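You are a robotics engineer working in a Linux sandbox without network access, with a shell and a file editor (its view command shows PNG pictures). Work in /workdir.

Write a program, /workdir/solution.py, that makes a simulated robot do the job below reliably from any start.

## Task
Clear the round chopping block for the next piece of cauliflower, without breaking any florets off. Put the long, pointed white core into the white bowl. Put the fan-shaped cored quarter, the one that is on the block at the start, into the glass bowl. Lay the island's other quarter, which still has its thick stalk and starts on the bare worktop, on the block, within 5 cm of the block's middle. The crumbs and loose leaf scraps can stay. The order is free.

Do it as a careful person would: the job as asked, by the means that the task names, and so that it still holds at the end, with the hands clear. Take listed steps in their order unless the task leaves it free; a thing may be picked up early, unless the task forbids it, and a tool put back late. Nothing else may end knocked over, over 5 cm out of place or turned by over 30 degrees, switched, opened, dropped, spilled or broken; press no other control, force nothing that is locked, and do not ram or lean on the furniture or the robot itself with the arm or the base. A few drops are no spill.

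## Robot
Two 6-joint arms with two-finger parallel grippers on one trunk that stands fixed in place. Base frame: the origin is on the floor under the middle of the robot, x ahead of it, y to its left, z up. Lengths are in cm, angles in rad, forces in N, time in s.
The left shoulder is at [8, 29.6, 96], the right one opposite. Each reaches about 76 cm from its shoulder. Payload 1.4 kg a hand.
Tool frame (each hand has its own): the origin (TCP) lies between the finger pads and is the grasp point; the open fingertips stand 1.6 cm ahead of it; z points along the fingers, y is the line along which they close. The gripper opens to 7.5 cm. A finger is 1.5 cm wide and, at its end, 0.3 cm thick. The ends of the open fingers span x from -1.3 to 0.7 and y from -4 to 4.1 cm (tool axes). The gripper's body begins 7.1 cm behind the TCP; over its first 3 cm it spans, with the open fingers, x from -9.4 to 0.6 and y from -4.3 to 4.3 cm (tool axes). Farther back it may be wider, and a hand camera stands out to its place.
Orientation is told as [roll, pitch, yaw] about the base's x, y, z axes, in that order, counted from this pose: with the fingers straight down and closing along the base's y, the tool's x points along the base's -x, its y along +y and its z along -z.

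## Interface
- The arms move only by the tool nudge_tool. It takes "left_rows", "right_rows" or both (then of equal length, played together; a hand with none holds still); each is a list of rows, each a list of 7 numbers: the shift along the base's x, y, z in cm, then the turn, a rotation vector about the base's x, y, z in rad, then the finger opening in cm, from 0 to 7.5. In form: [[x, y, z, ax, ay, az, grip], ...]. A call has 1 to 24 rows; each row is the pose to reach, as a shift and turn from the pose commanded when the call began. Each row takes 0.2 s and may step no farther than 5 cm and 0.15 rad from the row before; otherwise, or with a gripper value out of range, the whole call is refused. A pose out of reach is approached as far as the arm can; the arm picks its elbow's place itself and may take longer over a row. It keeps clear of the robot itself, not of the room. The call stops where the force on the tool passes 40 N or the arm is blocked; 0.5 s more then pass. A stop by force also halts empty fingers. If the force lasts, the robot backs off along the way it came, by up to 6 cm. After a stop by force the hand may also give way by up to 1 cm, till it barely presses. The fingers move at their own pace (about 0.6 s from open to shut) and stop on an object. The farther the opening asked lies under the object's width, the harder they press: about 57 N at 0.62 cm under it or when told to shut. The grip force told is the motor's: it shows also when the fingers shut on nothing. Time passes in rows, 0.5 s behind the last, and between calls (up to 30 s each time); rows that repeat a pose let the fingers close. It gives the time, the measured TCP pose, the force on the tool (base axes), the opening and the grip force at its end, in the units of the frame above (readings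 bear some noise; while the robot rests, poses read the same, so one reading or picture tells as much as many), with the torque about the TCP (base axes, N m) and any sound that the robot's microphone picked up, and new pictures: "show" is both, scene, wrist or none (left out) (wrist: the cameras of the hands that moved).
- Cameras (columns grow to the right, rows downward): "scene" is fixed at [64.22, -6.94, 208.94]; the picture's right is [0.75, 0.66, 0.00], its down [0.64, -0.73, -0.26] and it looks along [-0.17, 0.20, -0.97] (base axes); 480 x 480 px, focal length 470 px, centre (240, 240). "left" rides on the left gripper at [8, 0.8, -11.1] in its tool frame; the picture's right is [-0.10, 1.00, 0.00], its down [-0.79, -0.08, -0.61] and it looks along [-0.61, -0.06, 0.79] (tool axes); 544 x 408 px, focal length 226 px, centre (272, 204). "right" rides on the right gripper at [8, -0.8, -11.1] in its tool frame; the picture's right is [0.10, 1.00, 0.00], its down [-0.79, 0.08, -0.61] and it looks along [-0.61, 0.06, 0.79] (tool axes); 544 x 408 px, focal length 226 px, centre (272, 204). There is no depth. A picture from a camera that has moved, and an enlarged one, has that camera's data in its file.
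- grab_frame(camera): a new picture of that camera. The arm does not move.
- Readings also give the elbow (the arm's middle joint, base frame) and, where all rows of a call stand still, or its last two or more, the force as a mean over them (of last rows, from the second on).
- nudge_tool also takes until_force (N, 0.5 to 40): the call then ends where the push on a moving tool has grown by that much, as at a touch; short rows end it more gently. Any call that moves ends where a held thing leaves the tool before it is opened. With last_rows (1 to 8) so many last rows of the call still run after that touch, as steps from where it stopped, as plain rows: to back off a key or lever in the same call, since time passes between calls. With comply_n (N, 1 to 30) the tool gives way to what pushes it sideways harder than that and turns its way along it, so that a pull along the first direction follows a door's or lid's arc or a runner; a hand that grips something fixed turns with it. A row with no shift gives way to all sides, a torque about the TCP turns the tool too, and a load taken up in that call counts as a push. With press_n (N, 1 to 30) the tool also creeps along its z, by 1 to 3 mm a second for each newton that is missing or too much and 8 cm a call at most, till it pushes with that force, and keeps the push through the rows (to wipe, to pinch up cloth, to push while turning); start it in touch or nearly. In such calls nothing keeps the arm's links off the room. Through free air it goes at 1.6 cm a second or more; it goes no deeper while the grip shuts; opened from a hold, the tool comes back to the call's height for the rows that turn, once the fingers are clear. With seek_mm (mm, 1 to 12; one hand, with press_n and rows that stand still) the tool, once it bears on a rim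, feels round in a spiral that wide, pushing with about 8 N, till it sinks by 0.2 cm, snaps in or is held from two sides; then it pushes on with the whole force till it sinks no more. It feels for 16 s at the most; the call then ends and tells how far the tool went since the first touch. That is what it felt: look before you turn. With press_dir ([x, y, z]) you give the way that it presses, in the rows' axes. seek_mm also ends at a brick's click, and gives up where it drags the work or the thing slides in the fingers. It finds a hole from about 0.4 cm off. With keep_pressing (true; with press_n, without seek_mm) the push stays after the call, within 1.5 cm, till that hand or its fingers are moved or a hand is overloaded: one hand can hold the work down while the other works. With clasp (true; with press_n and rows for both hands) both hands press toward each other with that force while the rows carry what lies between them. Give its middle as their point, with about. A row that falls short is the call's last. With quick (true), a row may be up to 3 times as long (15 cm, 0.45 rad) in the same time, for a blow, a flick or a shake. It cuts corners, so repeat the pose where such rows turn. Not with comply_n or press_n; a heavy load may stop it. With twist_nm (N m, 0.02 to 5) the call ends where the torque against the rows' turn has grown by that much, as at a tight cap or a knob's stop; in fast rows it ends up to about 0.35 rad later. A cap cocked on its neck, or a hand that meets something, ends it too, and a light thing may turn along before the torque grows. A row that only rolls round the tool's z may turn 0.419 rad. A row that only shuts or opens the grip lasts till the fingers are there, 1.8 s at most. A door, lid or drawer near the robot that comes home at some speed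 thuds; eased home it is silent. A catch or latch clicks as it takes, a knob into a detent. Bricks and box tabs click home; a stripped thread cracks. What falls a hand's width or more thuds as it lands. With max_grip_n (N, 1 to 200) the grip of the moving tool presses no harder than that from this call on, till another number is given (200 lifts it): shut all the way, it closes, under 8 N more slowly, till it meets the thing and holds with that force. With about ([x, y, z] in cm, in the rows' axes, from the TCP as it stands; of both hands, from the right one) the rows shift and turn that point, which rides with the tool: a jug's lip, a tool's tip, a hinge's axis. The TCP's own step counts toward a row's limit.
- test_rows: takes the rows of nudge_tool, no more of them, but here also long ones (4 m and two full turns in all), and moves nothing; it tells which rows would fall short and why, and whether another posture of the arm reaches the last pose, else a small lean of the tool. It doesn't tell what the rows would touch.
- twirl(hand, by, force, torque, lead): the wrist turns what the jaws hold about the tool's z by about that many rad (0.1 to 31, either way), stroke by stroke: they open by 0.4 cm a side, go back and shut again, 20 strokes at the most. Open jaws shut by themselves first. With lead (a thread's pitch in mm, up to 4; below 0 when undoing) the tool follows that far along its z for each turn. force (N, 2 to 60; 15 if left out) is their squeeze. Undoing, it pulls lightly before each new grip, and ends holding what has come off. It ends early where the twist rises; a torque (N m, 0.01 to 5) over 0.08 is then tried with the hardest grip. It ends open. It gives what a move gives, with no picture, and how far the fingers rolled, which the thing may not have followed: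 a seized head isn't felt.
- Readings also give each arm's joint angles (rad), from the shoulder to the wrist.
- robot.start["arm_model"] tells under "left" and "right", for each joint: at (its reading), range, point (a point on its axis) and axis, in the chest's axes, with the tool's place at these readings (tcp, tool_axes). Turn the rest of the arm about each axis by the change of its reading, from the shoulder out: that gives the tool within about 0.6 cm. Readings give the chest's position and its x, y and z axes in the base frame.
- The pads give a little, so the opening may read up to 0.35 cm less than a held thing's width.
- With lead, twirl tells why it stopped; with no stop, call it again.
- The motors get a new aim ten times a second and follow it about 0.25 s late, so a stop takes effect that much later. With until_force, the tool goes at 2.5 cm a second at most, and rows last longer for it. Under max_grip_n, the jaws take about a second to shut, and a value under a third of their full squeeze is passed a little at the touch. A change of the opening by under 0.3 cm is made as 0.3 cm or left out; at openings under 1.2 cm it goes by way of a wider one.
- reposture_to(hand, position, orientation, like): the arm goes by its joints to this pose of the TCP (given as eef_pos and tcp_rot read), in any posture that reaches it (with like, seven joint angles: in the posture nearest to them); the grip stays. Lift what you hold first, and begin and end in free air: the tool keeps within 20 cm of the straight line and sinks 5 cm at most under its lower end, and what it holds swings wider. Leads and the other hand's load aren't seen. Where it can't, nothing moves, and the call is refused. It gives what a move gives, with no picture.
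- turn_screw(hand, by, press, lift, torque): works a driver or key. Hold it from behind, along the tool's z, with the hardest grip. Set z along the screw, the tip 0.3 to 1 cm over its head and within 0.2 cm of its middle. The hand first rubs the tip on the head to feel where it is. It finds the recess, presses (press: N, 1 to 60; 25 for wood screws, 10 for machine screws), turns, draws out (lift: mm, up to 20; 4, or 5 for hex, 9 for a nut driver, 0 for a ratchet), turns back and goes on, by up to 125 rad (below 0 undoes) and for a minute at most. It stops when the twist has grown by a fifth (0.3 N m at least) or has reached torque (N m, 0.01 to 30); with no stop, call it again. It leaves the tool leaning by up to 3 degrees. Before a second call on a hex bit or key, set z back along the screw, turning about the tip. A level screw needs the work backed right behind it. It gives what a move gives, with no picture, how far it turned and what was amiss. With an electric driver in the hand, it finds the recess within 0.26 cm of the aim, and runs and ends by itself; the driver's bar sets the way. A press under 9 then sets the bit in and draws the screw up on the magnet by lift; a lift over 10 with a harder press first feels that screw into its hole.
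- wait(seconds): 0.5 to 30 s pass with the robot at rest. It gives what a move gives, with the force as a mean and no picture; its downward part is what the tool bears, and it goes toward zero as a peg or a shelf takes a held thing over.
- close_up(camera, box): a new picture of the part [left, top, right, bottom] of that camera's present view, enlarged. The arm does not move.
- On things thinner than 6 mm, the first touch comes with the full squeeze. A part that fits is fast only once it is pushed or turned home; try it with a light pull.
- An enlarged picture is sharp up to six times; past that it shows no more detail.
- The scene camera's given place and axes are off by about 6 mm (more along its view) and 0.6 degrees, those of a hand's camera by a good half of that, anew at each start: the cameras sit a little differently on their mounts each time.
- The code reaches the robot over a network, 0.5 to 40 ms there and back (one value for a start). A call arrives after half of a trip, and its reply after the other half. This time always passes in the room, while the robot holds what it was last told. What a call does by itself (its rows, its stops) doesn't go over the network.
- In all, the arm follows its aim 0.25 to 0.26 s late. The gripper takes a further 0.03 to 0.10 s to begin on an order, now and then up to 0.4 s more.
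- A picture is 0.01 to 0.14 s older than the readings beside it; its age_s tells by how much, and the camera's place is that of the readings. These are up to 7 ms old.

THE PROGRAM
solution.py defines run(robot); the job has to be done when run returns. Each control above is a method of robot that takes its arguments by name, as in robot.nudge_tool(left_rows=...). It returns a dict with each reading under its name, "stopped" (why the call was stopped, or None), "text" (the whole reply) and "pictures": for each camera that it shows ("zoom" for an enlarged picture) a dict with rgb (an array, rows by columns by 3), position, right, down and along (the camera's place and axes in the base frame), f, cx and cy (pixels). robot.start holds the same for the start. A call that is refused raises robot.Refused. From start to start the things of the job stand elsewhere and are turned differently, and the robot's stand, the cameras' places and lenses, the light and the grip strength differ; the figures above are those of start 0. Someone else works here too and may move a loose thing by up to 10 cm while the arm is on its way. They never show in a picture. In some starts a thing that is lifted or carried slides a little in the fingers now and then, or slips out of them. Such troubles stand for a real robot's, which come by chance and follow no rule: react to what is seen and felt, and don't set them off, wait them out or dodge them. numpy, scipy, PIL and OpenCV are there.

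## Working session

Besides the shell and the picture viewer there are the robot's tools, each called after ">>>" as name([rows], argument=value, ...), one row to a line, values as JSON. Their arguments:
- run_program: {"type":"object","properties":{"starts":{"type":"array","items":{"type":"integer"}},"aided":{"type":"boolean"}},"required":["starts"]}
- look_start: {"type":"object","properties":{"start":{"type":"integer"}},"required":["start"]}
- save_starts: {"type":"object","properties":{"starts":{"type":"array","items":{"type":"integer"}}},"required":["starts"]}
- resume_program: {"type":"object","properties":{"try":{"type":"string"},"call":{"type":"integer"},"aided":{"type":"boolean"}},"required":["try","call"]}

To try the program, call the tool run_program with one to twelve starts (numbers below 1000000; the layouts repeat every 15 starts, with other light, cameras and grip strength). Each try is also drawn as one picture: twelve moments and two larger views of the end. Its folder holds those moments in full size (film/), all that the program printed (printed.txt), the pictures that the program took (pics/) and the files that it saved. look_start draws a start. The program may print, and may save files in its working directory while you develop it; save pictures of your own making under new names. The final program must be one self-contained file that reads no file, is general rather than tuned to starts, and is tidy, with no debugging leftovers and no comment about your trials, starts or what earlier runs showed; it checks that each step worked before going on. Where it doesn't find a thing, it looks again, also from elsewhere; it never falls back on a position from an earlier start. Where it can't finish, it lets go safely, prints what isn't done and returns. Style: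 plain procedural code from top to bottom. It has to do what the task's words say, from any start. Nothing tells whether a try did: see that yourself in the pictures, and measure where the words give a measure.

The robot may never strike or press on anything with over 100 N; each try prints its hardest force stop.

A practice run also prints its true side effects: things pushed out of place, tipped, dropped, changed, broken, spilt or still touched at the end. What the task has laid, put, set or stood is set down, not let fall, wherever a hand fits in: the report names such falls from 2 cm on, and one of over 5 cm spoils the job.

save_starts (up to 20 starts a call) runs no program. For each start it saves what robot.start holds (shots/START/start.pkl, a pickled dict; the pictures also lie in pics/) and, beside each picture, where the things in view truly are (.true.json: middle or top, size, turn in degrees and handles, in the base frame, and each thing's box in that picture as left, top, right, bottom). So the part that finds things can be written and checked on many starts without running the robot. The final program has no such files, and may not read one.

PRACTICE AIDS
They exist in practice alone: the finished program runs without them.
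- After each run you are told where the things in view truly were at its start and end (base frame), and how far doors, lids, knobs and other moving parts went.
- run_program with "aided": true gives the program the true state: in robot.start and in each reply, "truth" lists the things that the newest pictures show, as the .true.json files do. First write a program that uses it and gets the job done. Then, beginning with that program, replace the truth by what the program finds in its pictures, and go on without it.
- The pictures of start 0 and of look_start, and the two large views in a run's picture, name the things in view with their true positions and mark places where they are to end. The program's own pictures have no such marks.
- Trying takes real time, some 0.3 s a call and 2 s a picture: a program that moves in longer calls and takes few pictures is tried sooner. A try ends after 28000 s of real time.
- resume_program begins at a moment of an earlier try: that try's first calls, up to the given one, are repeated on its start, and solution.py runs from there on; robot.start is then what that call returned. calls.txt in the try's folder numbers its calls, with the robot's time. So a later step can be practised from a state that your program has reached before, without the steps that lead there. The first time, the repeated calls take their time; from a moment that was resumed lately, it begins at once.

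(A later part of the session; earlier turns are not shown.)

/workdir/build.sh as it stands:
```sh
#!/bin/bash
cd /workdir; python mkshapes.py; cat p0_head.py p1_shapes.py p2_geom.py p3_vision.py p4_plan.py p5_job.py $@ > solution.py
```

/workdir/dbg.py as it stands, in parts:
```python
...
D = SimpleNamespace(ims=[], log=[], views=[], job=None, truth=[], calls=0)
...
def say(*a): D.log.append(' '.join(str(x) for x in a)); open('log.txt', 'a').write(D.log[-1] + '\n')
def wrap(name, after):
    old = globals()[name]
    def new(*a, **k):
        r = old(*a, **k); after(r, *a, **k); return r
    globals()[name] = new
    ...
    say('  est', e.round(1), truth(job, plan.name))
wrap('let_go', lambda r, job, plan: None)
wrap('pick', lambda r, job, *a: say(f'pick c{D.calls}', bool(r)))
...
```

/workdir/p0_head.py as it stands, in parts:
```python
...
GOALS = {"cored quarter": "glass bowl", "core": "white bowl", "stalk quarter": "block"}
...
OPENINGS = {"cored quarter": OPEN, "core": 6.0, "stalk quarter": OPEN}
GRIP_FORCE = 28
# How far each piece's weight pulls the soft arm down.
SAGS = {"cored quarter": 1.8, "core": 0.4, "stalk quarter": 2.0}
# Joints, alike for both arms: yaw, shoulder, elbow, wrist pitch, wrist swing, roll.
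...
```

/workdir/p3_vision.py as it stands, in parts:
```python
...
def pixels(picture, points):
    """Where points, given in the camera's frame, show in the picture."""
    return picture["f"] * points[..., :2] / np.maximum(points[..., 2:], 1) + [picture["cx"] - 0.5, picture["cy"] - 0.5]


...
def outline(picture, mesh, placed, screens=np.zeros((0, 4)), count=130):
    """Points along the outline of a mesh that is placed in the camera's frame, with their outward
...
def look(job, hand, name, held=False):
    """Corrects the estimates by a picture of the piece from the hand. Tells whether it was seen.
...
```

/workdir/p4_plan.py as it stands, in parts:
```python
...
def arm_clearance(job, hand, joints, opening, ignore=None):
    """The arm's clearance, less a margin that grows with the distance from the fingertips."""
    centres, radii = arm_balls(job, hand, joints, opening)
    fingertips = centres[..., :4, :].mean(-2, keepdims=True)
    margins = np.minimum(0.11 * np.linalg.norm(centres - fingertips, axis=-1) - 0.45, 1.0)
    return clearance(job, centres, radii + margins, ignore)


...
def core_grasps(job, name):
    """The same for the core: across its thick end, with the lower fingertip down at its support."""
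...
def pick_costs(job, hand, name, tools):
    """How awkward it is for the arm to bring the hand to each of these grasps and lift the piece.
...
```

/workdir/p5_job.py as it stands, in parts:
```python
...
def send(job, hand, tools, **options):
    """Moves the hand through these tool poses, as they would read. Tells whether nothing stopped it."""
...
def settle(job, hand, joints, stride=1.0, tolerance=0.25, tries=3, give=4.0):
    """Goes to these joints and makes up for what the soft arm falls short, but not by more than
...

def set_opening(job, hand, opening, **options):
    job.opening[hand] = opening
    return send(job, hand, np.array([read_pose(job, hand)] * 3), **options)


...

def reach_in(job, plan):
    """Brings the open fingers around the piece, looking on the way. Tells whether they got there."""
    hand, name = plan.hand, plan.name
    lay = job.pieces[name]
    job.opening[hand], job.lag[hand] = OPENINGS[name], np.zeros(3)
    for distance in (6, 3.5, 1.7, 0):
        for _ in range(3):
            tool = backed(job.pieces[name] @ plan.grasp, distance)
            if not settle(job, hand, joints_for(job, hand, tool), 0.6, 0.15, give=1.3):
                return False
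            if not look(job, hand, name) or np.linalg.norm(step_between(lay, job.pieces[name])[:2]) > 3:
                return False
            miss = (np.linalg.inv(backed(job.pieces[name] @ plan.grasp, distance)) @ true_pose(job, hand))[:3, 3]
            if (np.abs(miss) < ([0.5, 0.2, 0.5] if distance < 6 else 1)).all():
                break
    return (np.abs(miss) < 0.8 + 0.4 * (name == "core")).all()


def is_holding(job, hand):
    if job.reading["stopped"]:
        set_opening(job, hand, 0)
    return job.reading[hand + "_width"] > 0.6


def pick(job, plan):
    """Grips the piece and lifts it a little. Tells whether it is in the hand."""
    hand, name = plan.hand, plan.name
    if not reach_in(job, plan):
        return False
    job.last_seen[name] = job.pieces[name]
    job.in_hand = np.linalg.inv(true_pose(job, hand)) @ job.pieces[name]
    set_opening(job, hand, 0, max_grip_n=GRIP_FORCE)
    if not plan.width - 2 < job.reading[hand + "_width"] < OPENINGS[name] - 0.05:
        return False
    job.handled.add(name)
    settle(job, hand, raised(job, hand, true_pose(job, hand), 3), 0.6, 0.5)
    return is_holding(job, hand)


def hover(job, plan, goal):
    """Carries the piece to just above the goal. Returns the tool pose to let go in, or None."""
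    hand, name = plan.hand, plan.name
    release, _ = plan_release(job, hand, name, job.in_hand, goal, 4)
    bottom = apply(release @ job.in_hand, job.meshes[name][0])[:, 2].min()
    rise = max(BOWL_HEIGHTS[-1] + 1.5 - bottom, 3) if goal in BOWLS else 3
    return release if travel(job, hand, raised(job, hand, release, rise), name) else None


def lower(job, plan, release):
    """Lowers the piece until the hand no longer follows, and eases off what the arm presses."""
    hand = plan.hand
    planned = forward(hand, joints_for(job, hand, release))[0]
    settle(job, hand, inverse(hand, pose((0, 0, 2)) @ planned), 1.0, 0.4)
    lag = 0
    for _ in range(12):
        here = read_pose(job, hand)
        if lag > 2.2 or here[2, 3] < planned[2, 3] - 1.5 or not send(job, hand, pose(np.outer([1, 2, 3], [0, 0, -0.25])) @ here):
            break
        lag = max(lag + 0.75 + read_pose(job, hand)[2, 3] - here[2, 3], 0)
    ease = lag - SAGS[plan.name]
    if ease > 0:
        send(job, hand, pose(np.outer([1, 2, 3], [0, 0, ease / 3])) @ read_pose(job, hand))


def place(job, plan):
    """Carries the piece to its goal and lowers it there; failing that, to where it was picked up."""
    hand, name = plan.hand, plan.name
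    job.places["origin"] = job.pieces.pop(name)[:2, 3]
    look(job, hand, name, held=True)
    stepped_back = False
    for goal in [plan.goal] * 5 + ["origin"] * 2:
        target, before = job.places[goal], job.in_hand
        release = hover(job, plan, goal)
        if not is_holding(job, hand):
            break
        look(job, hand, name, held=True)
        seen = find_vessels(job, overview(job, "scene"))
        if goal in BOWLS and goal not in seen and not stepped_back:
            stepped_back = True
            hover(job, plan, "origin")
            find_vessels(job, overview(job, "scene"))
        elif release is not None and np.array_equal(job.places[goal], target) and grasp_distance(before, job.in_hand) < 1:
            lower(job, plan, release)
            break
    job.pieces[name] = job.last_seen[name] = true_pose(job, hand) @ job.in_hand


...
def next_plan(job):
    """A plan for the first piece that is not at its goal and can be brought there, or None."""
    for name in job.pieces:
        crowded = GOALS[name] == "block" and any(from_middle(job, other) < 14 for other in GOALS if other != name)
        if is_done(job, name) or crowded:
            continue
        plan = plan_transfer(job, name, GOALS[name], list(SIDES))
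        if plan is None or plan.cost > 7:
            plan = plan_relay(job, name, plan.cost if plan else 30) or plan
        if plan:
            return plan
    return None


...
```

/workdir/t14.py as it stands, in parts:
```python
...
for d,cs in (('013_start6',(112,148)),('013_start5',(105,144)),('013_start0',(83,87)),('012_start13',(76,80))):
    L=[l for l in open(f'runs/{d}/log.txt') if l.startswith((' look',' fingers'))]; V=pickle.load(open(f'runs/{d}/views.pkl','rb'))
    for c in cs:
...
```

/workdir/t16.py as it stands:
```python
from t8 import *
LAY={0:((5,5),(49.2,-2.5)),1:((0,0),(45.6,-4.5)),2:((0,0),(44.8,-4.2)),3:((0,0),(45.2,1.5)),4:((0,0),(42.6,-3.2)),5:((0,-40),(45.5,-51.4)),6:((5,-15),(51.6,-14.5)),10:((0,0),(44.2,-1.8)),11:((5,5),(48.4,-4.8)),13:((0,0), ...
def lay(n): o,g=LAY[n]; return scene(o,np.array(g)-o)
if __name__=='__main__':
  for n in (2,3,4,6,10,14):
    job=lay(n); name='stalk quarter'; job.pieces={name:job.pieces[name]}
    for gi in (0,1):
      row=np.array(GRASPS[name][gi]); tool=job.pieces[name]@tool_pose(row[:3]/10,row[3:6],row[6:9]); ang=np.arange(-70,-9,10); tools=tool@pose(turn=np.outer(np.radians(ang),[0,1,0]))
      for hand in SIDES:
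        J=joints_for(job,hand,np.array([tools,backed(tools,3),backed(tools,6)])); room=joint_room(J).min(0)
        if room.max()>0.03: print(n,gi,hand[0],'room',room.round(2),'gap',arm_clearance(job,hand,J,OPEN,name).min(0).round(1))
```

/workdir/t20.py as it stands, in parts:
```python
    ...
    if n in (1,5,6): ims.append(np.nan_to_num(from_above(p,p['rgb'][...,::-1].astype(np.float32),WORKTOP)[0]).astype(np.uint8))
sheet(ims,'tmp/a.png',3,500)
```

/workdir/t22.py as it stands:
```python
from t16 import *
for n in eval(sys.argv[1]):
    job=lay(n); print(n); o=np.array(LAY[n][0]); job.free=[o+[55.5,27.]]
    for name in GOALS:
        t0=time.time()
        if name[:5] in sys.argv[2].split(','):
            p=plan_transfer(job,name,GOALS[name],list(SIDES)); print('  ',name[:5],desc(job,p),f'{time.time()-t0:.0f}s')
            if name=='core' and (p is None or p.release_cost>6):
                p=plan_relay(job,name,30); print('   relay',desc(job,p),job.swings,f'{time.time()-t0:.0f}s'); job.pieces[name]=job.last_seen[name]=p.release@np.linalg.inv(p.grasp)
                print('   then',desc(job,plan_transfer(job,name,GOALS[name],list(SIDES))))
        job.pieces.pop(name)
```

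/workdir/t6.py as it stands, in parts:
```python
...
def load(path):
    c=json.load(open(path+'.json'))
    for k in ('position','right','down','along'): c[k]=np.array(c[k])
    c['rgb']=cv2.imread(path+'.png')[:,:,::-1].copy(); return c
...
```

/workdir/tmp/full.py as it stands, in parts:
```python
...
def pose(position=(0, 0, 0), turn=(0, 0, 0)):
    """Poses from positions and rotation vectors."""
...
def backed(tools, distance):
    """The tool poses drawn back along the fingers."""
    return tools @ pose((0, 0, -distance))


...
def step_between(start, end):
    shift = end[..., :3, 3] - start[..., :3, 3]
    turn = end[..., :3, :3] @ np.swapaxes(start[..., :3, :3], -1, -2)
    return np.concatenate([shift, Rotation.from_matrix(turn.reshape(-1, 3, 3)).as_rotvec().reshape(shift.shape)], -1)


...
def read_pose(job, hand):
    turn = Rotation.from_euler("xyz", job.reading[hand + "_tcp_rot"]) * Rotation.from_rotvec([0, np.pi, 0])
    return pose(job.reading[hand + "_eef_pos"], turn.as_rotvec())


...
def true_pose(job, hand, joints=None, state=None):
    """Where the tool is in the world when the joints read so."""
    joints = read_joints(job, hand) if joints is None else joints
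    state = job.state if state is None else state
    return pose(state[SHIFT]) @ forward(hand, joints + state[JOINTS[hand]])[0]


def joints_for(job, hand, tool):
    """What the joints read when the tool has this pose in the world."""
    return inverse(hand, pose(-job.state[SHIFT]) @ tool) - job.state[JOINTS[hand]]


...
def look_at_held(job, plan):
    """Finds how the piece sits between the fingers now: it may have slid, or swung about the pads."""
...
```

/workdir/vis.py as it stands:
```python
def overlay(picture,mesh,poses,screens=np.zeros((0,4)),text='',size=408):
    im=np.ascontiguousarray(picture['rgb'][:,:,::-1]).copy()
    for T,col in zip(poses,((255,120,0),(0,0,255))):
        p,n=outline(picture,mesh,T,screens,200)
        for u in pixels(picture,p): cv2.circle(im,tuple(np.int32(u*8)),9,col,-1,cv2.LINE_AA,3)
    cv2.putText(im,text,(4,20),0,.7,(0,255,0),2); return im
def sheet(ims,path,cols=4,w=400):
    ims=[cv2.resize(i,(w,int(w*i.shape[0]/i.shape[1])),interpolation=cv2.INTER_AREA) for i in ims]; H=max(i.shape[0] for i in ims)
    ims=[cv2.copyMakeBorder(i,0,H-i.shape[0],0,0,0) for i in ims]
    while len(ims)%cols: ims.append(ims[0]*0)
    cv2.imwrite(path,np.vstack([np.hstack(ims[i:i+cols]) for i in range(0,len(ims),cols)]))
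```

```bash
cd /workdir; cat > lk.sh <<'E'
#!/bin/bash
# lk.sh run piece : lines from the last look before each grip of the piece to 'placed'
for d in /workdir/runs/$1*; do echo "== $d"; awk -v P="$2" '/^plan/{on=($0 ~ "^plan " P " ")} on&&/^ look/&&!g{l=$0} on&&/grip 0/&&!g{print l; g=1} g&&/look|grip|STOP|lowered|failed/{print} /^placed|^pick.*False/{g=0}' $d/log.txt | sed -E 's/ dq \[[^]]*\]//; s/step \[[^]]*\] //; s/ +/ /g; s/\[ /[/g' | cut -c1-140; done
E
chmod +x lk.sh; ./lk.sh 019 core; cat > t23.py <<'E'
from t6 import *
import sys
ims=[]
for a in sys.argv[1:]:
    d,cs=a.split(':'); L=[l for l in open(f'runs/{d}/log.txt') if l.startswith((' look',' fingers'))]; V=pickle.load(open(f'runs/{d}/views.pkl','rb'))
    for c in cs.split(','):
        v=V[[i for i,l in enumerate(L) if f' c{c} ' in l][0]]; p=v['picture']; mesh=[m for m in map(piece_mesh,GOALS) if len(m[0])==v['n']][0]; k=1.5 if v['n']<150 else 1; x0,y0=(150,30) if k>1 else (85,0)
        A=np.array([[k,0,-k*x0],[0,k,-k*y0]]); im=cv2.warpAffine(p['rgb'][...,::-1],A,(375,400),flags=cv2.INTER_CUBIC); im=(255*(im/255.)**.7).astype(np.uint8)
        for q in pixels(p,outline(p,mesh,v['placed'],v['screens'],count=70)[0]): cv2.circle(im,tuple(np.int32((q*k+A[:,2])*8)),8,(0,0,255),-1,cv2.LINE_AA,3)
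        cv2.putText(im,f'{d} {c}',(2,14),0,.5,(0,255,0),1); ims.append(im)
sheet(ims,'tmp/a.png',4,375)
E
for s in 18 34; do grep -E "^ look" runs/019_start$s/log.txt | awk '{print $2}' | tr '\n' ' '; echo; done
```

```text
== /workdir/runs/019_start18
 look#20 c69 0.96/1 0d miss [0.04 0.25 -0.18] [-0. 0. -0.] w5.98 lag [-0.6 -0.1 -1.2] T[56.2, 44.8, 102.0] y90 t0
 grip 0 c70 w3.19 F24.7 dz 0.0
 look#21 c73 0.84/3 24d miss [0.24 0.69 -0.87] [11. 21. -2.] w3.01 lag [0.1 0.1 0.3] T[56.0, 44.5, 104.9] y86 t11
 look#22 c77 0.77/3 1d miss [0.24 0.72 -0.86] [11. 20. -2.] w3.01 lag [-0.2 -0.1 0.4] T[68.1, 9.8, 108.3] y124 t68
 lowered c86 off [-0.2 -0.2 0.4] com [70.2 8.9 99.6] F [-5.2, 2.4, -2.4]
== /workdir/runs/019_start21
 look#22 c75 0.92/1 0d miss [-0.14 0.45 -0.85] [-1. -0. 0.] w5.99 lag [0.2 -0.1 -1.3] T[61.2, 29.8, 102.0] y90 t0
 grip 0 c76 w0.0 F0.0 dz 0.0
 look#29 c101 0.97/1 0d miss [0.11 0.14 -0.12] [-0. 0. -0.] w5.99 lag [-0.1 0.1 -0.5] T[62.4, 28.7, 102.0] y75 t0
 grip 0 c102 w3.31 F23.9 dz 0.0
 look#30 c105 0.91/2 13d miss [0.28 -0.29 -0.29] [0. 13. 0.] w3.26 lag [-0.1 0. 0.5] T[62.5, 28.3, 104.8] y70 t10
 look#31 c110 0.82/3 21d miss [2.72 0.83 0.55] [4. 32. 7.] w3.24 lag [-0.3 0. 1.8] T[71.6, -1.3, 107.4] y13 t96
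 look#32 c118 0.76/3 4d miss [2.92 0.71 0.58] [5. 36. 7.] w3.24 lag [0. -0.1 -0.3] T[71.6, -0.8, 107.1] y38 t47
 lowered c125 off [-0.1 -0. -2. ] com [68.7 -2.6 102.8] F [8.4, -4.2, 0.9]
== /workdir/runs/019_start29
 look#20 c70 0.89/1 0d miss [-0.13 0.44 -0.24] [-0. -1. 0.] w6.0 lag [-0.5 0.2 -1.3] T[56.2, 14.8, 102.0] y90 t0
 grip 0 c71 w3.32 F25.8 dz 0.0
 look#21 c75 0.89/3 12d miss [0.32 0.39 -1.48] [5. 9. -4.] w3.16 lag [-0.1 0.1 0.8] T[56.6, 14.6, 104.9] y89 t1
 look#22 c78 0.82/3 1d miss [0.33 0.38 -1.5 ] [5. 7. -4.] w3.16 lag [0.3 -0.1 -0.4] T[63.7, 0.4, 106.4] y93 t12
 lowered c89 off [0. -0.1 -0.2] com [64.4 -2.6 101.6] F [2.2, -0.2, -0.6]
 look#31 c119 0.93/1 0d miss [0.67 0.25 -0.95] [-1. 1. -0.] w6.0 lag [-0.4 -0.4 -2.1] T[64.3, 0.2, 101.9] y96 t3
 grip 0 c120 w2.38 F24.7 dz 0.0
 look#32 c124 0.70/3 3d miss [0.74 0.27 -0.89] [-0. 3. -1.] w2.38 lag [-0.2 -0.3 2.6] T[64.9, 0.4, 104.7] y80 t38
 look#33 c129 0.77/3 14d miss [0.73 -0.04 -0.92] [5. 13. -10.] w2.32 lag [-0.1 -0.3 -0.4] T[69.9, -20.9, 108.7] y66 t95
 look#34 c132 0.77/3 4d miss [0.69 0.2 -1.37] [9. 12. -9.] w2.32 lag [-0. 0.3 -0.4] T[69.4, -21.7, 108.2] y52 t96
 STOP c143 stopped in row 3 (right hand): the held thing left the tool; the commanded pose is now the measured one [-0.2, -0.4, 0.2]
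 lowered c143 off [0.3 0. -0.7] com [70.1 -21.9 98.3] F [-0.2, -0.4, 0.2]
== /workdir/runs/019_start34
 look#28 c80 0.94/1 0d miss [0.27 0.37 -0.69] [-1. 0. 1.] w6.02 lag [-0.1 0. -1.5] T[56.2, 44.8, 102.0] y90 t0
 grip 0 c81 w3.09 F22.8 dz 0.0
 look#29 c84 0.86/3 21d miss [0.63 0.73 -0.86] [13. 16. -2.] w2.99 lag [0.2 0.2 0.8] T[56.3, 44.5, 104.5] y85 t14
 look#30 c89 0.63/3 18d miss [-0.19 1.15 -1.11] [24. 29. 5.] w2.99 lag [-0.2 0. -0.5] T[66.2, 9.3, 106.1] y137 t71
 look#31 c94 0.70/3 1d miss [-0.2 1.13 -1.09] [24. 28. 5.] w2.99 lag [-0.2 0.1 1.6] T[66.1, 9.6, 107.8] y125 t71
 lowered c104 off [0.3 -0.3 0.3] com [70.9 9.6 99.6] F [-3.7, 0.6, -1.1]
c9 c13 c16 c19 c21 c25 c29 c53 c56 c59 c62 c66 c68 c69 c73 c77 c97 c100 c103 c106 c109 c114 c118 
c10 c14 c18 c20 c23 c26 c28 c33 c38 c63 c67 c71 c75 c78 c79 c80 c84 c89 c94 c116 c119 c123 c126 c128 c132 c136 
```

```bash
cd /workdir; python t23.py 019_start18:69,73,77 019_start21:75,101,105,110,118 019_start34:80,84,89 019_start29:124
```

```text
(no output)
```

View /workdir/tmp/a.png

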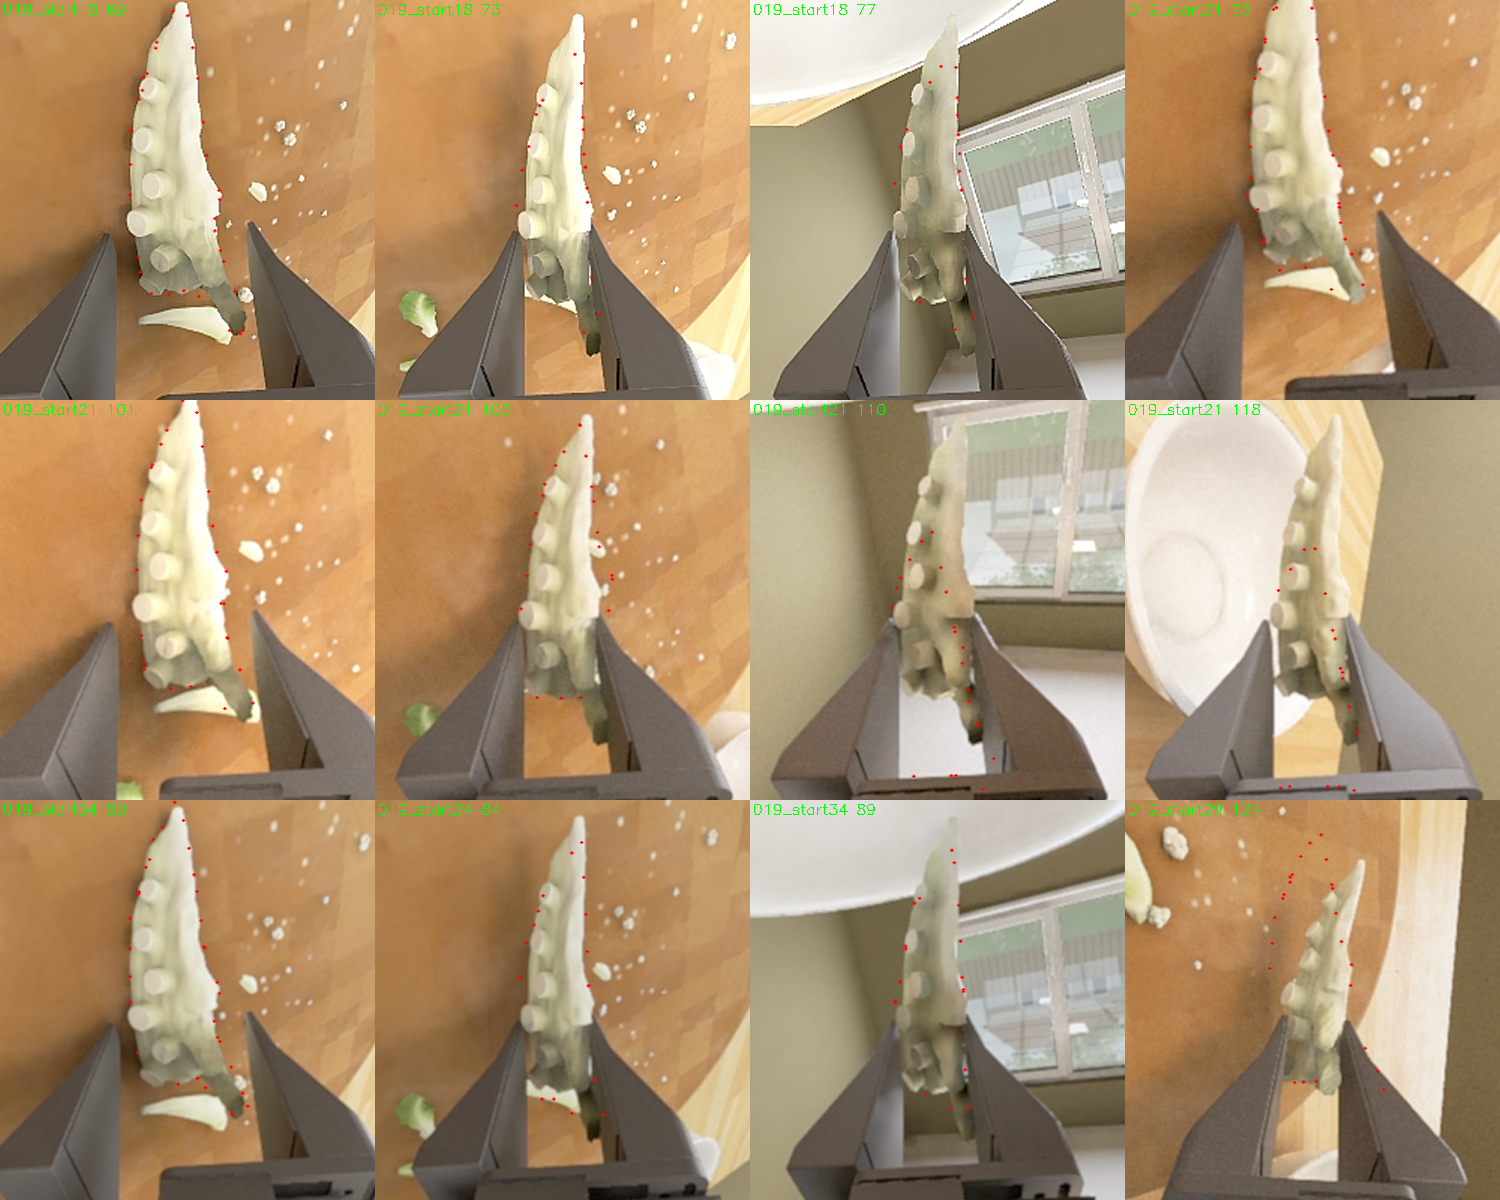

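```bash
cd /workdir; for s in 18 21 34; do grep -h -E "grip 6.0" runs/019_start$s/log.txt; done; awk '/^plan stalk/{on=1} on' runs/019_start29/log.txt | grep -E "look|plan" | head -12 | sed -E 's/ +/ /g; s/\[ /[/g' | cut -c1-190; grep -B4 -A3 "travel failed" runs/019_start21/log.txt | sed -E 's/ +/ /g; s/\[ /[/g' | cut -c1-190; sed -n 80,90p runs/019_start18/calls.txt | tr '\n' ';'
```

```text
 grip 6.0 c88 w6.04 F0.1 dz -0.0
 grip 6.0 c77 w6.05 F0.2 dz 2.5
 grip 6.0 c127 w6.05 F0.1 dz 1.2
 grip 6.0 c106 w6.05 F0.0 dz -0.1
plan stalk quarter left 1.5/1.2 g[0 -25 18] z[0.91 0.06 -0.4 ] y[0.29 0.6 0.74] rel z 102.6 tilt 1
 look#36 c155 0.89/1 step [-0.6 0.9 0.2] 2d miss [-3. 4.89 -12.97] [0. -1. -3.] dq [0.8 0.5 0.1 -0.7 -2. 2.4] w7.48 lag [0. 0.1 -0.1] T[40.0, -11.1, 98.4] y-90 t0
plan stalk quarter left -0.0/1.2 g[0 -25 18] z[0.92 0.06 -0.4 ] y[0.29 0.6 0.75] rel z 102.6 tilt 1
 look#37 c159 0.93/1 step [0. -0.1 0.2] 0d miss [0.02 0.1 -6.28] [-0. -0. -0.] dq [0.5 0.5 0.3 -0.7 -1.5 2.1] w7.48 lag [0. -0.1 0.9] T[40.0, -11.1, 98.4] y-90 t0
 look#38 c163 0.93/3 step [0. -0.2 0.2] 7d miss [0.3 0.34 -3.8 ] [6. -3. 2.] dq [0.5 0.3 0.3 -0.6 -1.7 2.1] w7.48 lag [0.2 0.1 -0.5] T[40.0, -11.1, 98.4] y-89 t0
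 look#39 c167 0.87/3 step [-0. 0.2 0.1] 1d miss [0.22 -0.3 -3.23] [-1. 1. -0.] dq [0.5 0.5 0.1 -0.3 -1.8 2.1] w7.48 lag [-0.1 -0. 0.4] T[40.0, -11.1, 98.4] y-89 t0
 look#40 c171 0.84/3 step [-0. 0.1 -0.1] 1d miss [-0.12 0.06 -3.37] [-0. 1. -1.] dq [0.7 0.5 0.1 -0.4 -1.8 2. ] w7.48 lag [-0.2 -0.2 0.6] T[40.0, -11.1, 98.4] y-89 t0
 look#41 c175 0.80/3 step [0.4 -0.6 0.8] 2d miss [-0.06 -0.27 -2.6 ] [-1. 1. -1.] dq [0.3 0.5 0.2 -0.3 -1.6 1.9] w7.48 lag [0.1 -0. 0.1] T[40.8, -11.0, 98.5] y-89 t6
 look#42 c178 0.72/3 step [0.2 -0.4 0.5] 2d miss [0.11 -0.17 -2.33] [1. 0. 1.] dq [-0.3 0.3 0.4 0.1 -1.4 1.9] w7.48 lag [-0.1 -0.2 0. ] T[41.9, -10.8, 98.5] y-88 t15
 look#43 c182 0.83/3 step [-0.3 0.6 -0.2] 2d miss [0.27 0.4 -1.37] [2. -2. -0.] dq [-0.2 0.4 0.5 0.2 -1.4 1.9] w7.48 lag [0.2 -0. -0.5] T[41.4, -10.8, 98.5] y-88 t10
 look#44 c185 0.81/3 step [-0.2 -0.1 -0.9] 3d miss [-0.6 0.23 0.93] [-1. 2. -2.] dq [-0. 0.1 0.6 -0.1 -1.6 1.9] w7.48 lag [0. -0.2 -0.2] T[40.3, -11.1, 98.4] y-83 t0
 look#45 c189 0.80/3 step [-0.3 0.6 -0.3] 6d miss [0.56 0.1 0.19] [3. -5. 3.] dq [0. 0.1 0.6 -0.1 -1.6 1.9] w7.48 lag [-0.1 -0.4 1. ] T[40.1, -11.1, 98.4] y-86 t0
 look#10 c20 0.84/3 step [-0.1 -0.1 -0. ] 0d miss [-0.08 0.07 -0.11] [0. -0. 0.] dq [0.2 0.9 0. -1.1 -0.8 1. ] w7.51 lag [-0.2 -0.1 -0.7] T[60.4, 11.8, 105.4] y90 t0
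 grip 0 c21 w6.57 F23.4 dz 0.0
pick c24 True
 look#11 c25 0.90/1 step [0. -0. 0.1] 1d miss [-0.11 0.07 -0.14] [0. 0. 0.] dq [0.2 0.9 0. -1.1 -0.8 1. ] w6.57 lag [-0.1 0.3 4.5] T[60.6, 12.0, 107.2] y90 t1
 travel failed c28 err 8.3 [0.26 0.7 0.34 1.3 0.19 0.76] [0.21 0.45 0.82 1.25 0.11 0.6 ]
 look#12 c29 0.94/1 step [0.1 -0. 0.1] 1d miss [-0.14 0.01 -0.19] [0. 2. -0.] dq [0.2 0.9 0. -1.1 -0.8 1. ] w6.57 lag [-4.4 -6. -2.7] T[54.0, -6.1, 114.2] y94 t24
 vessels c30 scene block [66.1 26.5] 2.0 glass [52. -13.4] 1.0 white [75.7 -6.2] 2.0
 look#13 c34 0.80/3 step [0. -0. 0.1] 1d miss [-0.13 -0.01 -0.25] [1. 2. -0.] dq [0.2 0.9 0. -1.1 -0.8 1. ] w6.57 lag [0.8 0.2 -0.9] T[50.8, -12.3, 109.3] y72 t36
80 103.1 s nudge_tool;81 104.2 s nudge_tool;82 105.3 s nudge_tool;83 106.4 s nudge_tool;84 108.0 s nudge_tool;85 109.2 s nudge_tool;86 110.3 s nudge_tool;87 110.3 s grab_frame;88 112.4 s nudge_tool;89 114.2 s nudge_tool;90 115.1 s nudge_tool;
```

```bash
cd /workdir; cat > crumbs.py <<'E'
import pickle,sys,glob,numpy as np
for d in sorted(glob.glob('runs/'+sys.argv[1]+'*')):
    L=[l.split()[1] for l in open(f'{d}/log.txt') if l.startswith((' look',' fingers'))]; seen={}
    for c,v in zip(L,pickle.load(open(f'{d}/views.pkl','rb'))):
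        for t in v['truth']:
            if any(k in t['name'] for k in ('crumb','scrap','rib')): seen.setdefault((t['name'][-10:],*t['centre'],round(t['yaw']),tuple(t['size'])),[]).append(c)
    print(d)
    for k,c in sorted(seen.items()): print('  ',k,c[0],c[-1])
E
python crumbs.py 019_start29; cat runs/019_start29/printed.txt | head; grep relay runs/019_start29/log.txt
```

```text
runs/019_start29
   ('e leaf rib', 56.8, 4.3, 99.8, 90, (5.3, 6.1, 1.1)) c53 c132
   ('leaf scrap', 48.8, 2.9, 99.7, 90, (3.5, 4.3, 0.9)) c9 c124
   ('leaf scrap', 49.2, 7.6, 99.5, 90, (3.3, 1.9, 0.6)) c53 c124
   ('ower crumb', 46.7, 0.6, 99.4, 90, (0.5, 0.5, 0.4)) c9 c198
   ('ower crumb', 56.2, 21.4, 99.3, 90, (0.4, 0.3, 0.3)) c57 c75
   ('ower crumb', 58.4, 7.1, 99.4, 90, (0.4, 0.4, 0.3)) c103 c202
   ('ower crumb', 59.9, 10.8, 99.3, 90, (0.4, 0.3, 0.2)) c202 c202
   ('ower crumb', 60.1, 2.2, 99.5, 34, (1.0, 0.9, 0.6)) c103 c132
   ('ower crumb', 60.8, 5.2, 99.6, 90, (1.2, 0.9, 0.8)) c53 c132
   ('ower crumb', 61.7, 9.5, 99.4, 90, (0.6, 0.5, 0.4)) c68 c124
   ('ower crumb', 62.9, 15.2, 99.4, 90, (0.5, 0.4, 0.5)) c57 c75
   ('ower crumb', 63.3, 1.8, 99.5, 90, (1.0, 0.9, 0.6)) c61 c78
   ('ower crumb', 63.5, 14.5, 99.5, 90, (0.6, 0.5, 0.6)) c53 c75
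   ('ower crumb', 66.4, 3.5, 99.3, 90, (0.3, 0.3, 0.3)) c78 c78
   ('ower crumb', 67.2, 15.3, 99.3, 90, (0.4, 0.3, 0.3)) c68 c75
   ('ower crumb', 68.3, -0.2, 99.3, 90, (0.5, 0.4, 0.3)) c78 c132
   ('ower crumb', 69.6, 17.7, 99.4, 90, (0.8, 0.7, 0.3)) c53 c53
plan relay 1346 ('left', np.float64(6.4), array([64.9, -2.9]), 0)
plan relay 702 None
```

```bash
cd /workdir
python - <<'E'
s=open('p5_job.py').read()
s=s.replace('''def set_opening(''','''def touch_down(job, hand, depth):
    """Lowers the hand until it no longer follows, by the depth at most. Returns how far it then lags."""
    lag, lowest = 0, read_pose(job, hand)[2, 3] - depth
    for _ in range(12):
        here = read_pose(job, hand)
        if lag > 2.2 or here[2, 3] < lowest or not send(job, hand, pose(np.outer([1, 2, 3], [0, 0, -0.25])) @ here):
            break
        lag = max(lag + 0.75 + read_pose(job, hand)[2, 3] - here[2, 3], 0)
    return lag


def set_opening(''')
a,b=s.index('def reach_in('),s.index('def is_holding(')
s=s[:a]+'''def reach_in(job, plan):
    """Brings the open fingers around the piece, looking on the way. Tells whether they got there.
    At the low core they stop short of its support and then feel their way down to it."""
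    hand, name = plan.hand, plan.name
    lay, above = job.pieces[name], pose((0, 0, 0.9 * (name == "core")))
    job.opening[hand], job.lag[hand] = OPENINGS[name], np.zeros(3)
    for distance in (6, 3.5, 1.7, 0):
        for _ in range(3):
            tool = above @ backed(job.pieces[name] @ plan.grasp, distance)
            if not settle(job, hand, joints_for(job, hand, tool), 0.6, 0.15, give=2):
                return False
            if not look(job, hand, name) or np.linalg.norm(step_between(lay, job.pieces[name])[:2]) > 3:
                return False
            miss = (np.linalg.inv(above @ backed(job.pieces[name] @ plan.grasp, distance)) @ true_pose(job, hand))[:3, 3]
            if (np.abs(miss) < ([0.5, 0.2, 0.5] if distance < 6 else 1)).all():
                break
    return (np.abs(miss) < 0.8).all() and (name != "core" or touch_down(job, hand, 1.5) > 1)


'''+s[b:]
s=s.replace('''    job.in_hand = np.linalg.inv(true_pose(job, hand)) @ job.pieces[name]
    set_opening(job, hand, 0, max_grip_n=GRIP_FORCE)
''','''    job.in_hand = np.linalg.inv(true_pose(job, hand)) @ job.pieces[name]
    set_opening(job, hand, 0, max_grip_n=GRIP_FORCE)
    if name == "core":
        job.in_hand = np.linalg.inv(plan.grasp)
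''')
a,b=s.index('    lag = 0\n    for _ in range(12)'),s.index('    if ease > 0:')
s=s[:a]+'''    ease = touch_down(job, hand, read_pose(job, hand)[2, 3] - planned[2, 3] + 1.5) - SAGS[plan.name]
'''+s[b:]
s=s.replace("    look(job, hand, name, held=True)\n    stepped","    look_at_held(job, hand, name)\n    stepped").replace("        look(job, hand, name, held=True)\n        seen","        look_at_held(job, hand, name)\n        seen")
s=s.replace('''def hover(''','''def look_at_held(job, hand, name):
    """Sees how a quarter sits in the fingers. The slim core's outline tells too little about that."""
    if name != "core":
        look(job, hand, name, held=True)


def hover(''')
s=s.replace("plan.cost > 7:","plan.cost > 14:")
open('p5_job.py','w').write(s)
s=open('p0_head.py').read().replace('"core": 0.4,','"core": 1.2,'); open('p0_head.py','w').write(s)
s=open('dbg.py').read()
s=s.replace("wrap('let_go'","wrap('touch_down', lambda r, job, hand, d: say(f' look touched c{D.calls} lag {r:.1f} over plan', (true_pose(job, hand) - job.pieces[D.plan.name] @ D.plan.grasp)[:3, 3].round(2), 'F', job.reading[hand + '_contact_force']) if D.plan.name in job.pieces else None)\nwrap('let_go'").replace("' look touched","' touched")
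open('dbg.py','w').write(s)
s=open('lk.sh').read().replace("on&&/^ look/&&!g{l=$0}","on&&/^ look/&&!g{l=$0} on&&/touched/{l=l \"\\n\" $0}"); open('lk.sh','w').write(s)
E
./build.sh; cat > t24.py <<'E'
from t16 import *
for n,hand in ((14,'right'),(5,'right'),(0,'left'),(6,'left')):
    job=lay(n); job.pieces.pop('cored quarter'); T,W,C=map(np.array,zip(*core_grasps(job,'core'))); P=pick_costs(job,hand,'core',T); G=list(product((-1.9, -1.3, -0.7), (-0.2, -0.1, 0, 0.1, 0.2), np.arange(-0.6, 0.61, 0.12), (0, np.pi), np.arange(-0.9, 0.91, 0.15)))
    for i in [i for i in np.argsort(C+P) if G[i][0]==-1.3 and G[i][3]][:5 if n==14 else 2]: print(n,np.round(G[i],2),f'{C[i]:.1f}+{P[i]:.1f}',joints_for(job,hand,T[i]).round(2),'gap',arm_clearance(job,hand,joints_for(job,hand,pose((0,0,1.2))@T[i]),6,'core').round(1))
E
python t24.py
```

```text
14 [-1.3  -0.1  -0.48  3.14  0.9 ] 2.1+0.1 [ 0.64  0.85  0.77  0.59  0.39 -0.86] gap 0.9
14 [-1.3   0.   -0.6   3.14  0.9 ] 2.9+0.1 [ 0.64  0.77  0.95  0.45  0.44 -1.  ] gap 0.7
14 [-1.3   0.   -0.6   3.14  0.75] 2.6+0.6 [ 0.68  0.86  0.72  0.67  0.27 -1.  ] gap 0.7
14 [-1.3  -0.1  -0.6   3.14  0.9 ] 3.3+0.1 [ 0.66  0.75  0.99  0.4   0.33 -0.92] gap 0.7
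14 [-1.3   0.1  -0.6   3.14  0.9 ] 3.3+0.1 [ 0.61  0.81  0.87  0.53  0.54 -1.08] gap 0.7
5 [-1.3   0.   -0.36  3.14  0.9 ] 1.1+0.1 [ 0.43  0.73  0.92  0.75  0.67 -1.05] gap 0.9
5 [-1.3   0.   -0.48  3.14  0.6 ] 1.2+0.1 [ 0.55  0.75  0.81  0.88  0.29 -1.07] gap 0.9
0 [-1.3   0.   -0.48  3.14  0.6 ] 1.2+0.1 [ 0.22  0.73  0.82  1.    0.49 -1.35] gap 0.9
0 [-1.3   0.   -0.48  3.14  0.75] 1.4+0.1 [ 0.17  0.71  0.89  0.93  0.66 -1.38] gap 0.9
6 [-1.3   0.   -0.48  3.14  0.  ] 0.8+0.0 [ 0.03  0.71  0.83  1.12 -0.01 -1.55] gap 0.9
6 [-1.3   0.   -0.48  3.14 -0.15] 0.9+0.0 [ 0.08  0.73  0.81  1.13 -0.19 -1.5 ] gap 0.9
```

```bash
cd /workdir; python - <<'E'
s=open('p4_plan.py').read()
s=s.replace("np.arange(-0.9, 0.91, 0.15)","np.arange(-0.75, 0.76, 0.15)")
open('p4_plan.py','w').write(s)
E
./build.sh; python t22.py "0,5,6,14" core | grep -v -E "relay|then"; ./build.sh dbg.py
```

```text
0
   core l 4.4/2.3 g[-12 -13  10] z[ 0.56 -0.   -0.83] y[ 0.83 -0.    0.56] room 0.26 | com z 99.7 off 0.6 tilt 81 low 0.0 w 3.9 fall 0.0 room 0.39 gap 1.1 1s
5
   core r 3.8/2.2 g[-10 -18  10] z[ 0.37  0.47 -0.8 ] y[0.88 0.09 0.46] room 0.19 | com z 99.4 off 0.3 tilt 90 low 0.0 w 3.7 fall 0.0 room 0.49 gap 1.0 2s
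6
   core l 8.9/8.0 g[-10 -12   9] z[ 0.46 -0.15 -0.88] y[ 0.89 -0.    0.46] room 0.40 | com z 101.5 off 5.2 tilt 82 low 1.6 w 3.8 fall 0.4 room 0.50 gap 1.1 2sTraceback (most recent call last):
  File "/workdir/t22.py", line 9, in <module>
    p=plan_relay(job,name,30); print('   relay',desc(job,p),job.swings,f'{time.time()-t0:.0f}s'); job.pieces[name]=job.last_seen[name]=p.release@np.linalg.inv(p.grasp)
                                                                                                                                       ^^^^^^^^^
AttributeError: 'NoneType' object has no attribute 'release'
```

>>> run_program(starts=[44,36,30,20], aided=true)

```text
start 44: the program ran to its end; ended at 238 s after 187 calls; force stops 0; side effects: none; picture: runs/020_start44/film.png
truly, at the start (base frame, cm): cauliflower core middle [56.2, 14.8, 102.0], turned 90.0 degrees; white bowl middle [70.0, -22.0, 95.9], turned 90.0 degrees; cored cauliflower quarter middle [55.4, -3.2, 105.4], turned 90.0 degrees; glass bowl middle [45.0, -33.2, 96.1], turned 158.0 degrees; cauliflower quarter middle [40.0, -11.1, 98.4], turned -90.0 degrees; chopping block top [60.0, 10.0, 99.2], turned 90.0 degrees; cauliflower floret middle [37.8, -14.0, 96.5], turned -90.0 degrees; cauliflower leaf middle [42.7, -14.8, 96.7], turned -90.0 degrees; cauliflower floret middle [37.2, -12.6, 94.4], turned -90.0 degrees; cauliflower floret middle [42.6, -13.6, 96.4], turned -90.0 degrees; cauliflower floret middle [42.8, -12.4, 94.2], turned -90.0 degrees; cauliflower floret middle [37.3, -9.0, 94.0], turned -90.0 degrees; east island top drawer middle [55.2, 35.0, 76.2], slid to 0.0 (shut 0.0, open 42.0); cauliflower floret middle [42.3, -8.6, 93.9], turned -90.0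 degrees; sheet pan middle [66.4, 42.8, 92.6], turned 72.0 degrees
truly, at the end (base frame, cm): cauliflower core middle [69.0, -23.4, 94.7], turned 33.0 degrees; white bowl middle [70.0, -22.0, 95.9], turned 90.0 degrees; cored cauliflower quarter middle [44.1, -31.7, 98.3], turned 49.0 degrees; glass bowl middle [45.5, -32.9, 96.1], turned 155.0 degrees; cauliflower quarter middle [60.6, 9.9, 106.2], turned -101.0 degrees; cauliflower floret middle [42.7, -37.3, 97.9], turned 49.0 degrees; cauliflower floret middle [41.2, -34.2, 95.8], turned 49.0 degrees; cauliflower floret middle [45.2, -36.5, 95.6], turned 49.0 degrees; cauliflower floret middle [43.1, -28.5, 97.5], turned 49.0 degrees; cauliflower floret middle [42.5, -30.5, 95.1], turned 49.0 degrees; cauliflower floret middle [47.6, -33.2, 94.8], turned 49.0 degrees; cauliflower floret middle [47.5, -30.5, 95.7], turned 49.0 degrees; cauliflower crumb middle [56.2, 21.4, 99.3], turned 90.0 degrees
truly, parts that move: east island top drawer slides from 0 (shut) to 420 (open) mm: 0 at the start, 0 to 0 on the way, 0 at the end; west island top drawer slides from 0 (shut) to 420 (open) mm: 0 at the start, 0 to 0 on the way, 0 at the end

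start 36: the program ran to its end; ended at 206 s after 163 calls; force stops 0; side effects: none; picture: runs/020_start36/film.png
truly, at the start (base frame, cm): cauliflower core middle [61.2, 29.8, 102.0], turned 90.0 degrees; white bowl middle [75.0, -7.0, 95.9], turned 90.0 degrees; cored cauliflower quarter middle [60.4, 11.8, 105.4], turned 90.0 degrees; glass bowl middle [51.6, -14.5, 96.1], turned 7.0 degrees; cauliflower quarter middle [45.0, 3.9, 98.4], turned -90.0 degrees; chopping block top [65.0, 25.0, 99.2], turned 90.0 degrees; cauliflower floret middle [44.6, 9.4, 95.1], turned -90.0 degrees; small leaf scrap middle [54.2, 22.6, 99.5], turned 90.0 degrees; cauliflower floret middle [42.3, 6.0, 94.0], turned -90.0 degrees; green leaf scrap middle [53.8, 17.9, 99.7], turned 90.0 degrees; cauliflower floret middle [47.3, 6.4, 93.9], turned -90.0 degrees; cauliflower floret middle [42.2, 2.4, 94.4], turned -90.0 degrees; cauliflower floret middle [47.8, 2.6, 94.2], turned -90.0 degrees; cauliflower floret middle [42.8, 1.0, 96.5], turned -90.0 degrees; cauliflower floret middle [47.6, 1.4, 96.4], turned -90.0 degrees; cauliflower leaf middle [47.7, 0.2, 96.7], turned -90.0 degrees
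truly, at the end (base frame, cm): cauliflower core middle [74.3, -7.0, 95.7], turned 104.0 degrees; white bowl middle [75.0, -7.0, 95.9], turned 90.0 degrees; cored cauliflower quarter middle [51.1, -15.6, 98.3], turned 127.0 degrees; glass bowl middle [51.6, -14.5, 96.1], turned 7.0 degrees; cauliflower quarter middle [64.9, 25.2, 106.2], turned -80.0 degrees; small leaf scrap middle [54.2, 22.6, 99.5], turned 90.0 degrees; cauliflower crumb middle [61.2, 36.4, 99.3], turned 90.0 degrees; cauliflower floret middle [47.8, -16.2, 97.0], turned 127.0 degrees; green leaf scrap middle [53.8, 17.9, 99.7], turned 90.0 degrees; cauliflower floret middle [50.0, -17.4, 94.9], turned 127.0 degrees; cauliflower floret middle [53.2, -19.2, 96.4], turned 127.0 degrees; cauliflower floret middle [63.6, 30.5, 102.9], turned -80.0 degrees
truly, parts that move: west island top drawer slides from 0 (shut) to 420 (open) mm: 0 at the start, 0 to 0 on the way, 0 at the end

start 30: the program ran to its end; ended at 188 s after 147 calls; force stops 0; side effects: none; picture: runs/020_start30/film.png
truly, at the start (base frame, cm): cauliflower core middle [61.2, 49.8, 102.0], turned 90.0 degrees; white bowl middle [75.0, 13.0, 95.9], turned 90.0 degrees; cored cauliflower quarter middle [60.4, 31.8, 105.4], turned 90.0 degrees; glass bowl middle [49.2, -2.5, 96.1], turned 74.0 degrees; cauliflower quarter middle [45.0, 23.9, 98.4], turned -90.0 degrees; chopping block top [65.0, 45.0, 99.2], turned 90.0 degrees; cauliflower floret middle [42.3, 26.0, 94.0], turned -90.0 degrees; cauliflower floret middle [42.2, 22.4, 94.4], turned -90.0 degrees; cauliflower floret middle [42.8, 21.0, 96.5], turned -90.0 degrees; cauliflower floret middle [44.6, 29.4, 95.1], turned -90.0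 degrees; cauliflower floret middle [47.3, 26.4, 93.9], turned -90.0 degrees; cauliflower floret middle [47.8, 22.6, 94.2], turned -90.0 degrees; cauliflower floret middle [47.6, 21.4, 96.4], turned -90.0 degrees; cauliflower leaf middle [47.7, 20.2, 96.7], turned -90.0 degrees; green leaf scrap middle [53.8, 37.9, 99.7], turned 90.0 degrees; small leaf scrap middle [54.2, 42.6, 99.5], turned 90.0 degrees
truly, at the end (base frame, cm): cauliflower core middle [74.6, 11.9, 95.9], turned 126.0 degrees; white bowl middle [74.9, 13.2, 95.9], turned 93.0 degrees; cored cauliflower quarter middle [48.9, -1.5, 98.2], turned 26.0 degrees; glass bowl middle [49.2, -2.5, 96.1], turned 74.0 degrees; cauliflower quarter middle [65.2, 45.5, 106.2], turned -96.0 degrees; chopping block top [65.0, 45.0, 99.2], turned 90.0 degrees; small leaf scrap middle [54.2, 42.6, 99.5], turned 90.0 degrees; green leaf scrap middle [53.8, 37.9, 99.7], turned 90.0 degrees; cauliflower floret middle [62.8, 43.0, 103.9], turned -96.0 degrees; cauliflower floret middle [62.6, 44.5, 101.9], turned -96.0 degrees; cauliflower floret middle [63.1, 48.2, 101.7], turned -96.0 degrees; pale leaf rib middle [61.8, 39.3, 99.8], turned 90.0 degrees; cauliflower crumb middle [61.2, 56.4, 99.3], turned 90.0 degrees
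truly, parts that move: west island top drawer slides from 0 (shut) to 420 (open) mm: 0 at the start, 0 to 0 on the way, 0 at the end

start 20: the program ran to its end; ended at 186 s after 146 calls; force stops 0; side effects: none; picture: runs/020_start20/film.png
truly, at the start (base frame, cm): cauliflower core middle [56.2, 4.8, 102.0], turned 90.0 degrees; white bowl middle [70.0, -32.0, 95.9], turned 90.0 degrees; cored cauliflower quarter middle [55.4, -13.2, 105.4], turned 90.0 degrees; glass bowl middle [45.5, -51.4, 96.1], turned -13.0 degrees; cauliflower quarter middle [40.0, -21.1, 98.4], turned -90.0 degrees; chopping block top [60.0, 0.0, 99.2], turned 90.0 degrees; cauliflower floret middle [37.8, -24.0, 96.5], turned -90.0 degrees; cauliflower leaf middle [42.7, -24.8, 96.7], turned -90.0 degrees; cauliflower floret middle [37.2, -22.6, 94.4], turned -90.0 degrees; cauliflower floret middle [42.6, -23.6, 96.4], turned -90.0 degrees; cauliflower floret middle [42.8, -22.4, 94.2], turned -90.0 degrees; cauliflower floret middle [37.3, -19.0, 94.0], turned -90.0 degrees; cauliflower floret middle [42.3, -18.6, 93.9], turned -90.0 degrees; cauliflower floret middle [39.6, -15.6, 95.1], turned -90.0 degrees; east island top drawer middle [55.2, 25.0, 76.2], slid to 0.0 (shut 0.0, open 42.0); small leaf scrap middle [49.2, -2.4, 99.5], turned 90.0 degrees
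truly, at the end (base frame, cm): cauliflower core middle [69.8, -31.6, 95.7], turned 107.0 degrees; white bowl middle [70.0, -32.0, 95.9], turned 90.0 degrees; cored cauliflower quarter middle [44.2, -51.3, 98.2], turned 88.0 degrees; glass bowl middle [45.5, -51.4, 96.1], turned -13.0 degrees; cauliflower quarter middle [59.9, 0.0, 106.2], turned -93.0 degrees; chopping block top [60.0, 0.0, 99.2], turned 90.0 degrees; cauliflower floret middle [41.4, -49.4, 97.4], turned 88.0 degrees; cauliflower floret middle [42.3, -51.0, 94.8], turned 88.0 degrees; cauliflower floret middle [46.2, -47.9, 96.0], turned 88.0 degrees; cauliflower floret middle [43.7, -54.7, 95.3], turned 88.0 degrees; cauliflower floret middle [46.7, -56.4, 97.4], turned 88.0 degrees; cauliflower leaf middle [48.1, -46.8, 94.9], turned 88.0 degrees; cauliflower floret middle [48.0, -49.9, 94.9], turned 88.0 degrees; cauliflower floret middle [48.2, -54.0, 95.3], turned 88.0 degrees
truly, parts that move: east island top drawer slides from 0 (shut) to 420 (open) mm: 0 at the start, 0 to 0 on the way, 0 at the end; west island top drawer slides from 0 (shut) to 420 (open) mm: 0 at the start, 0 to 0 on the way, 0 at the end
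```

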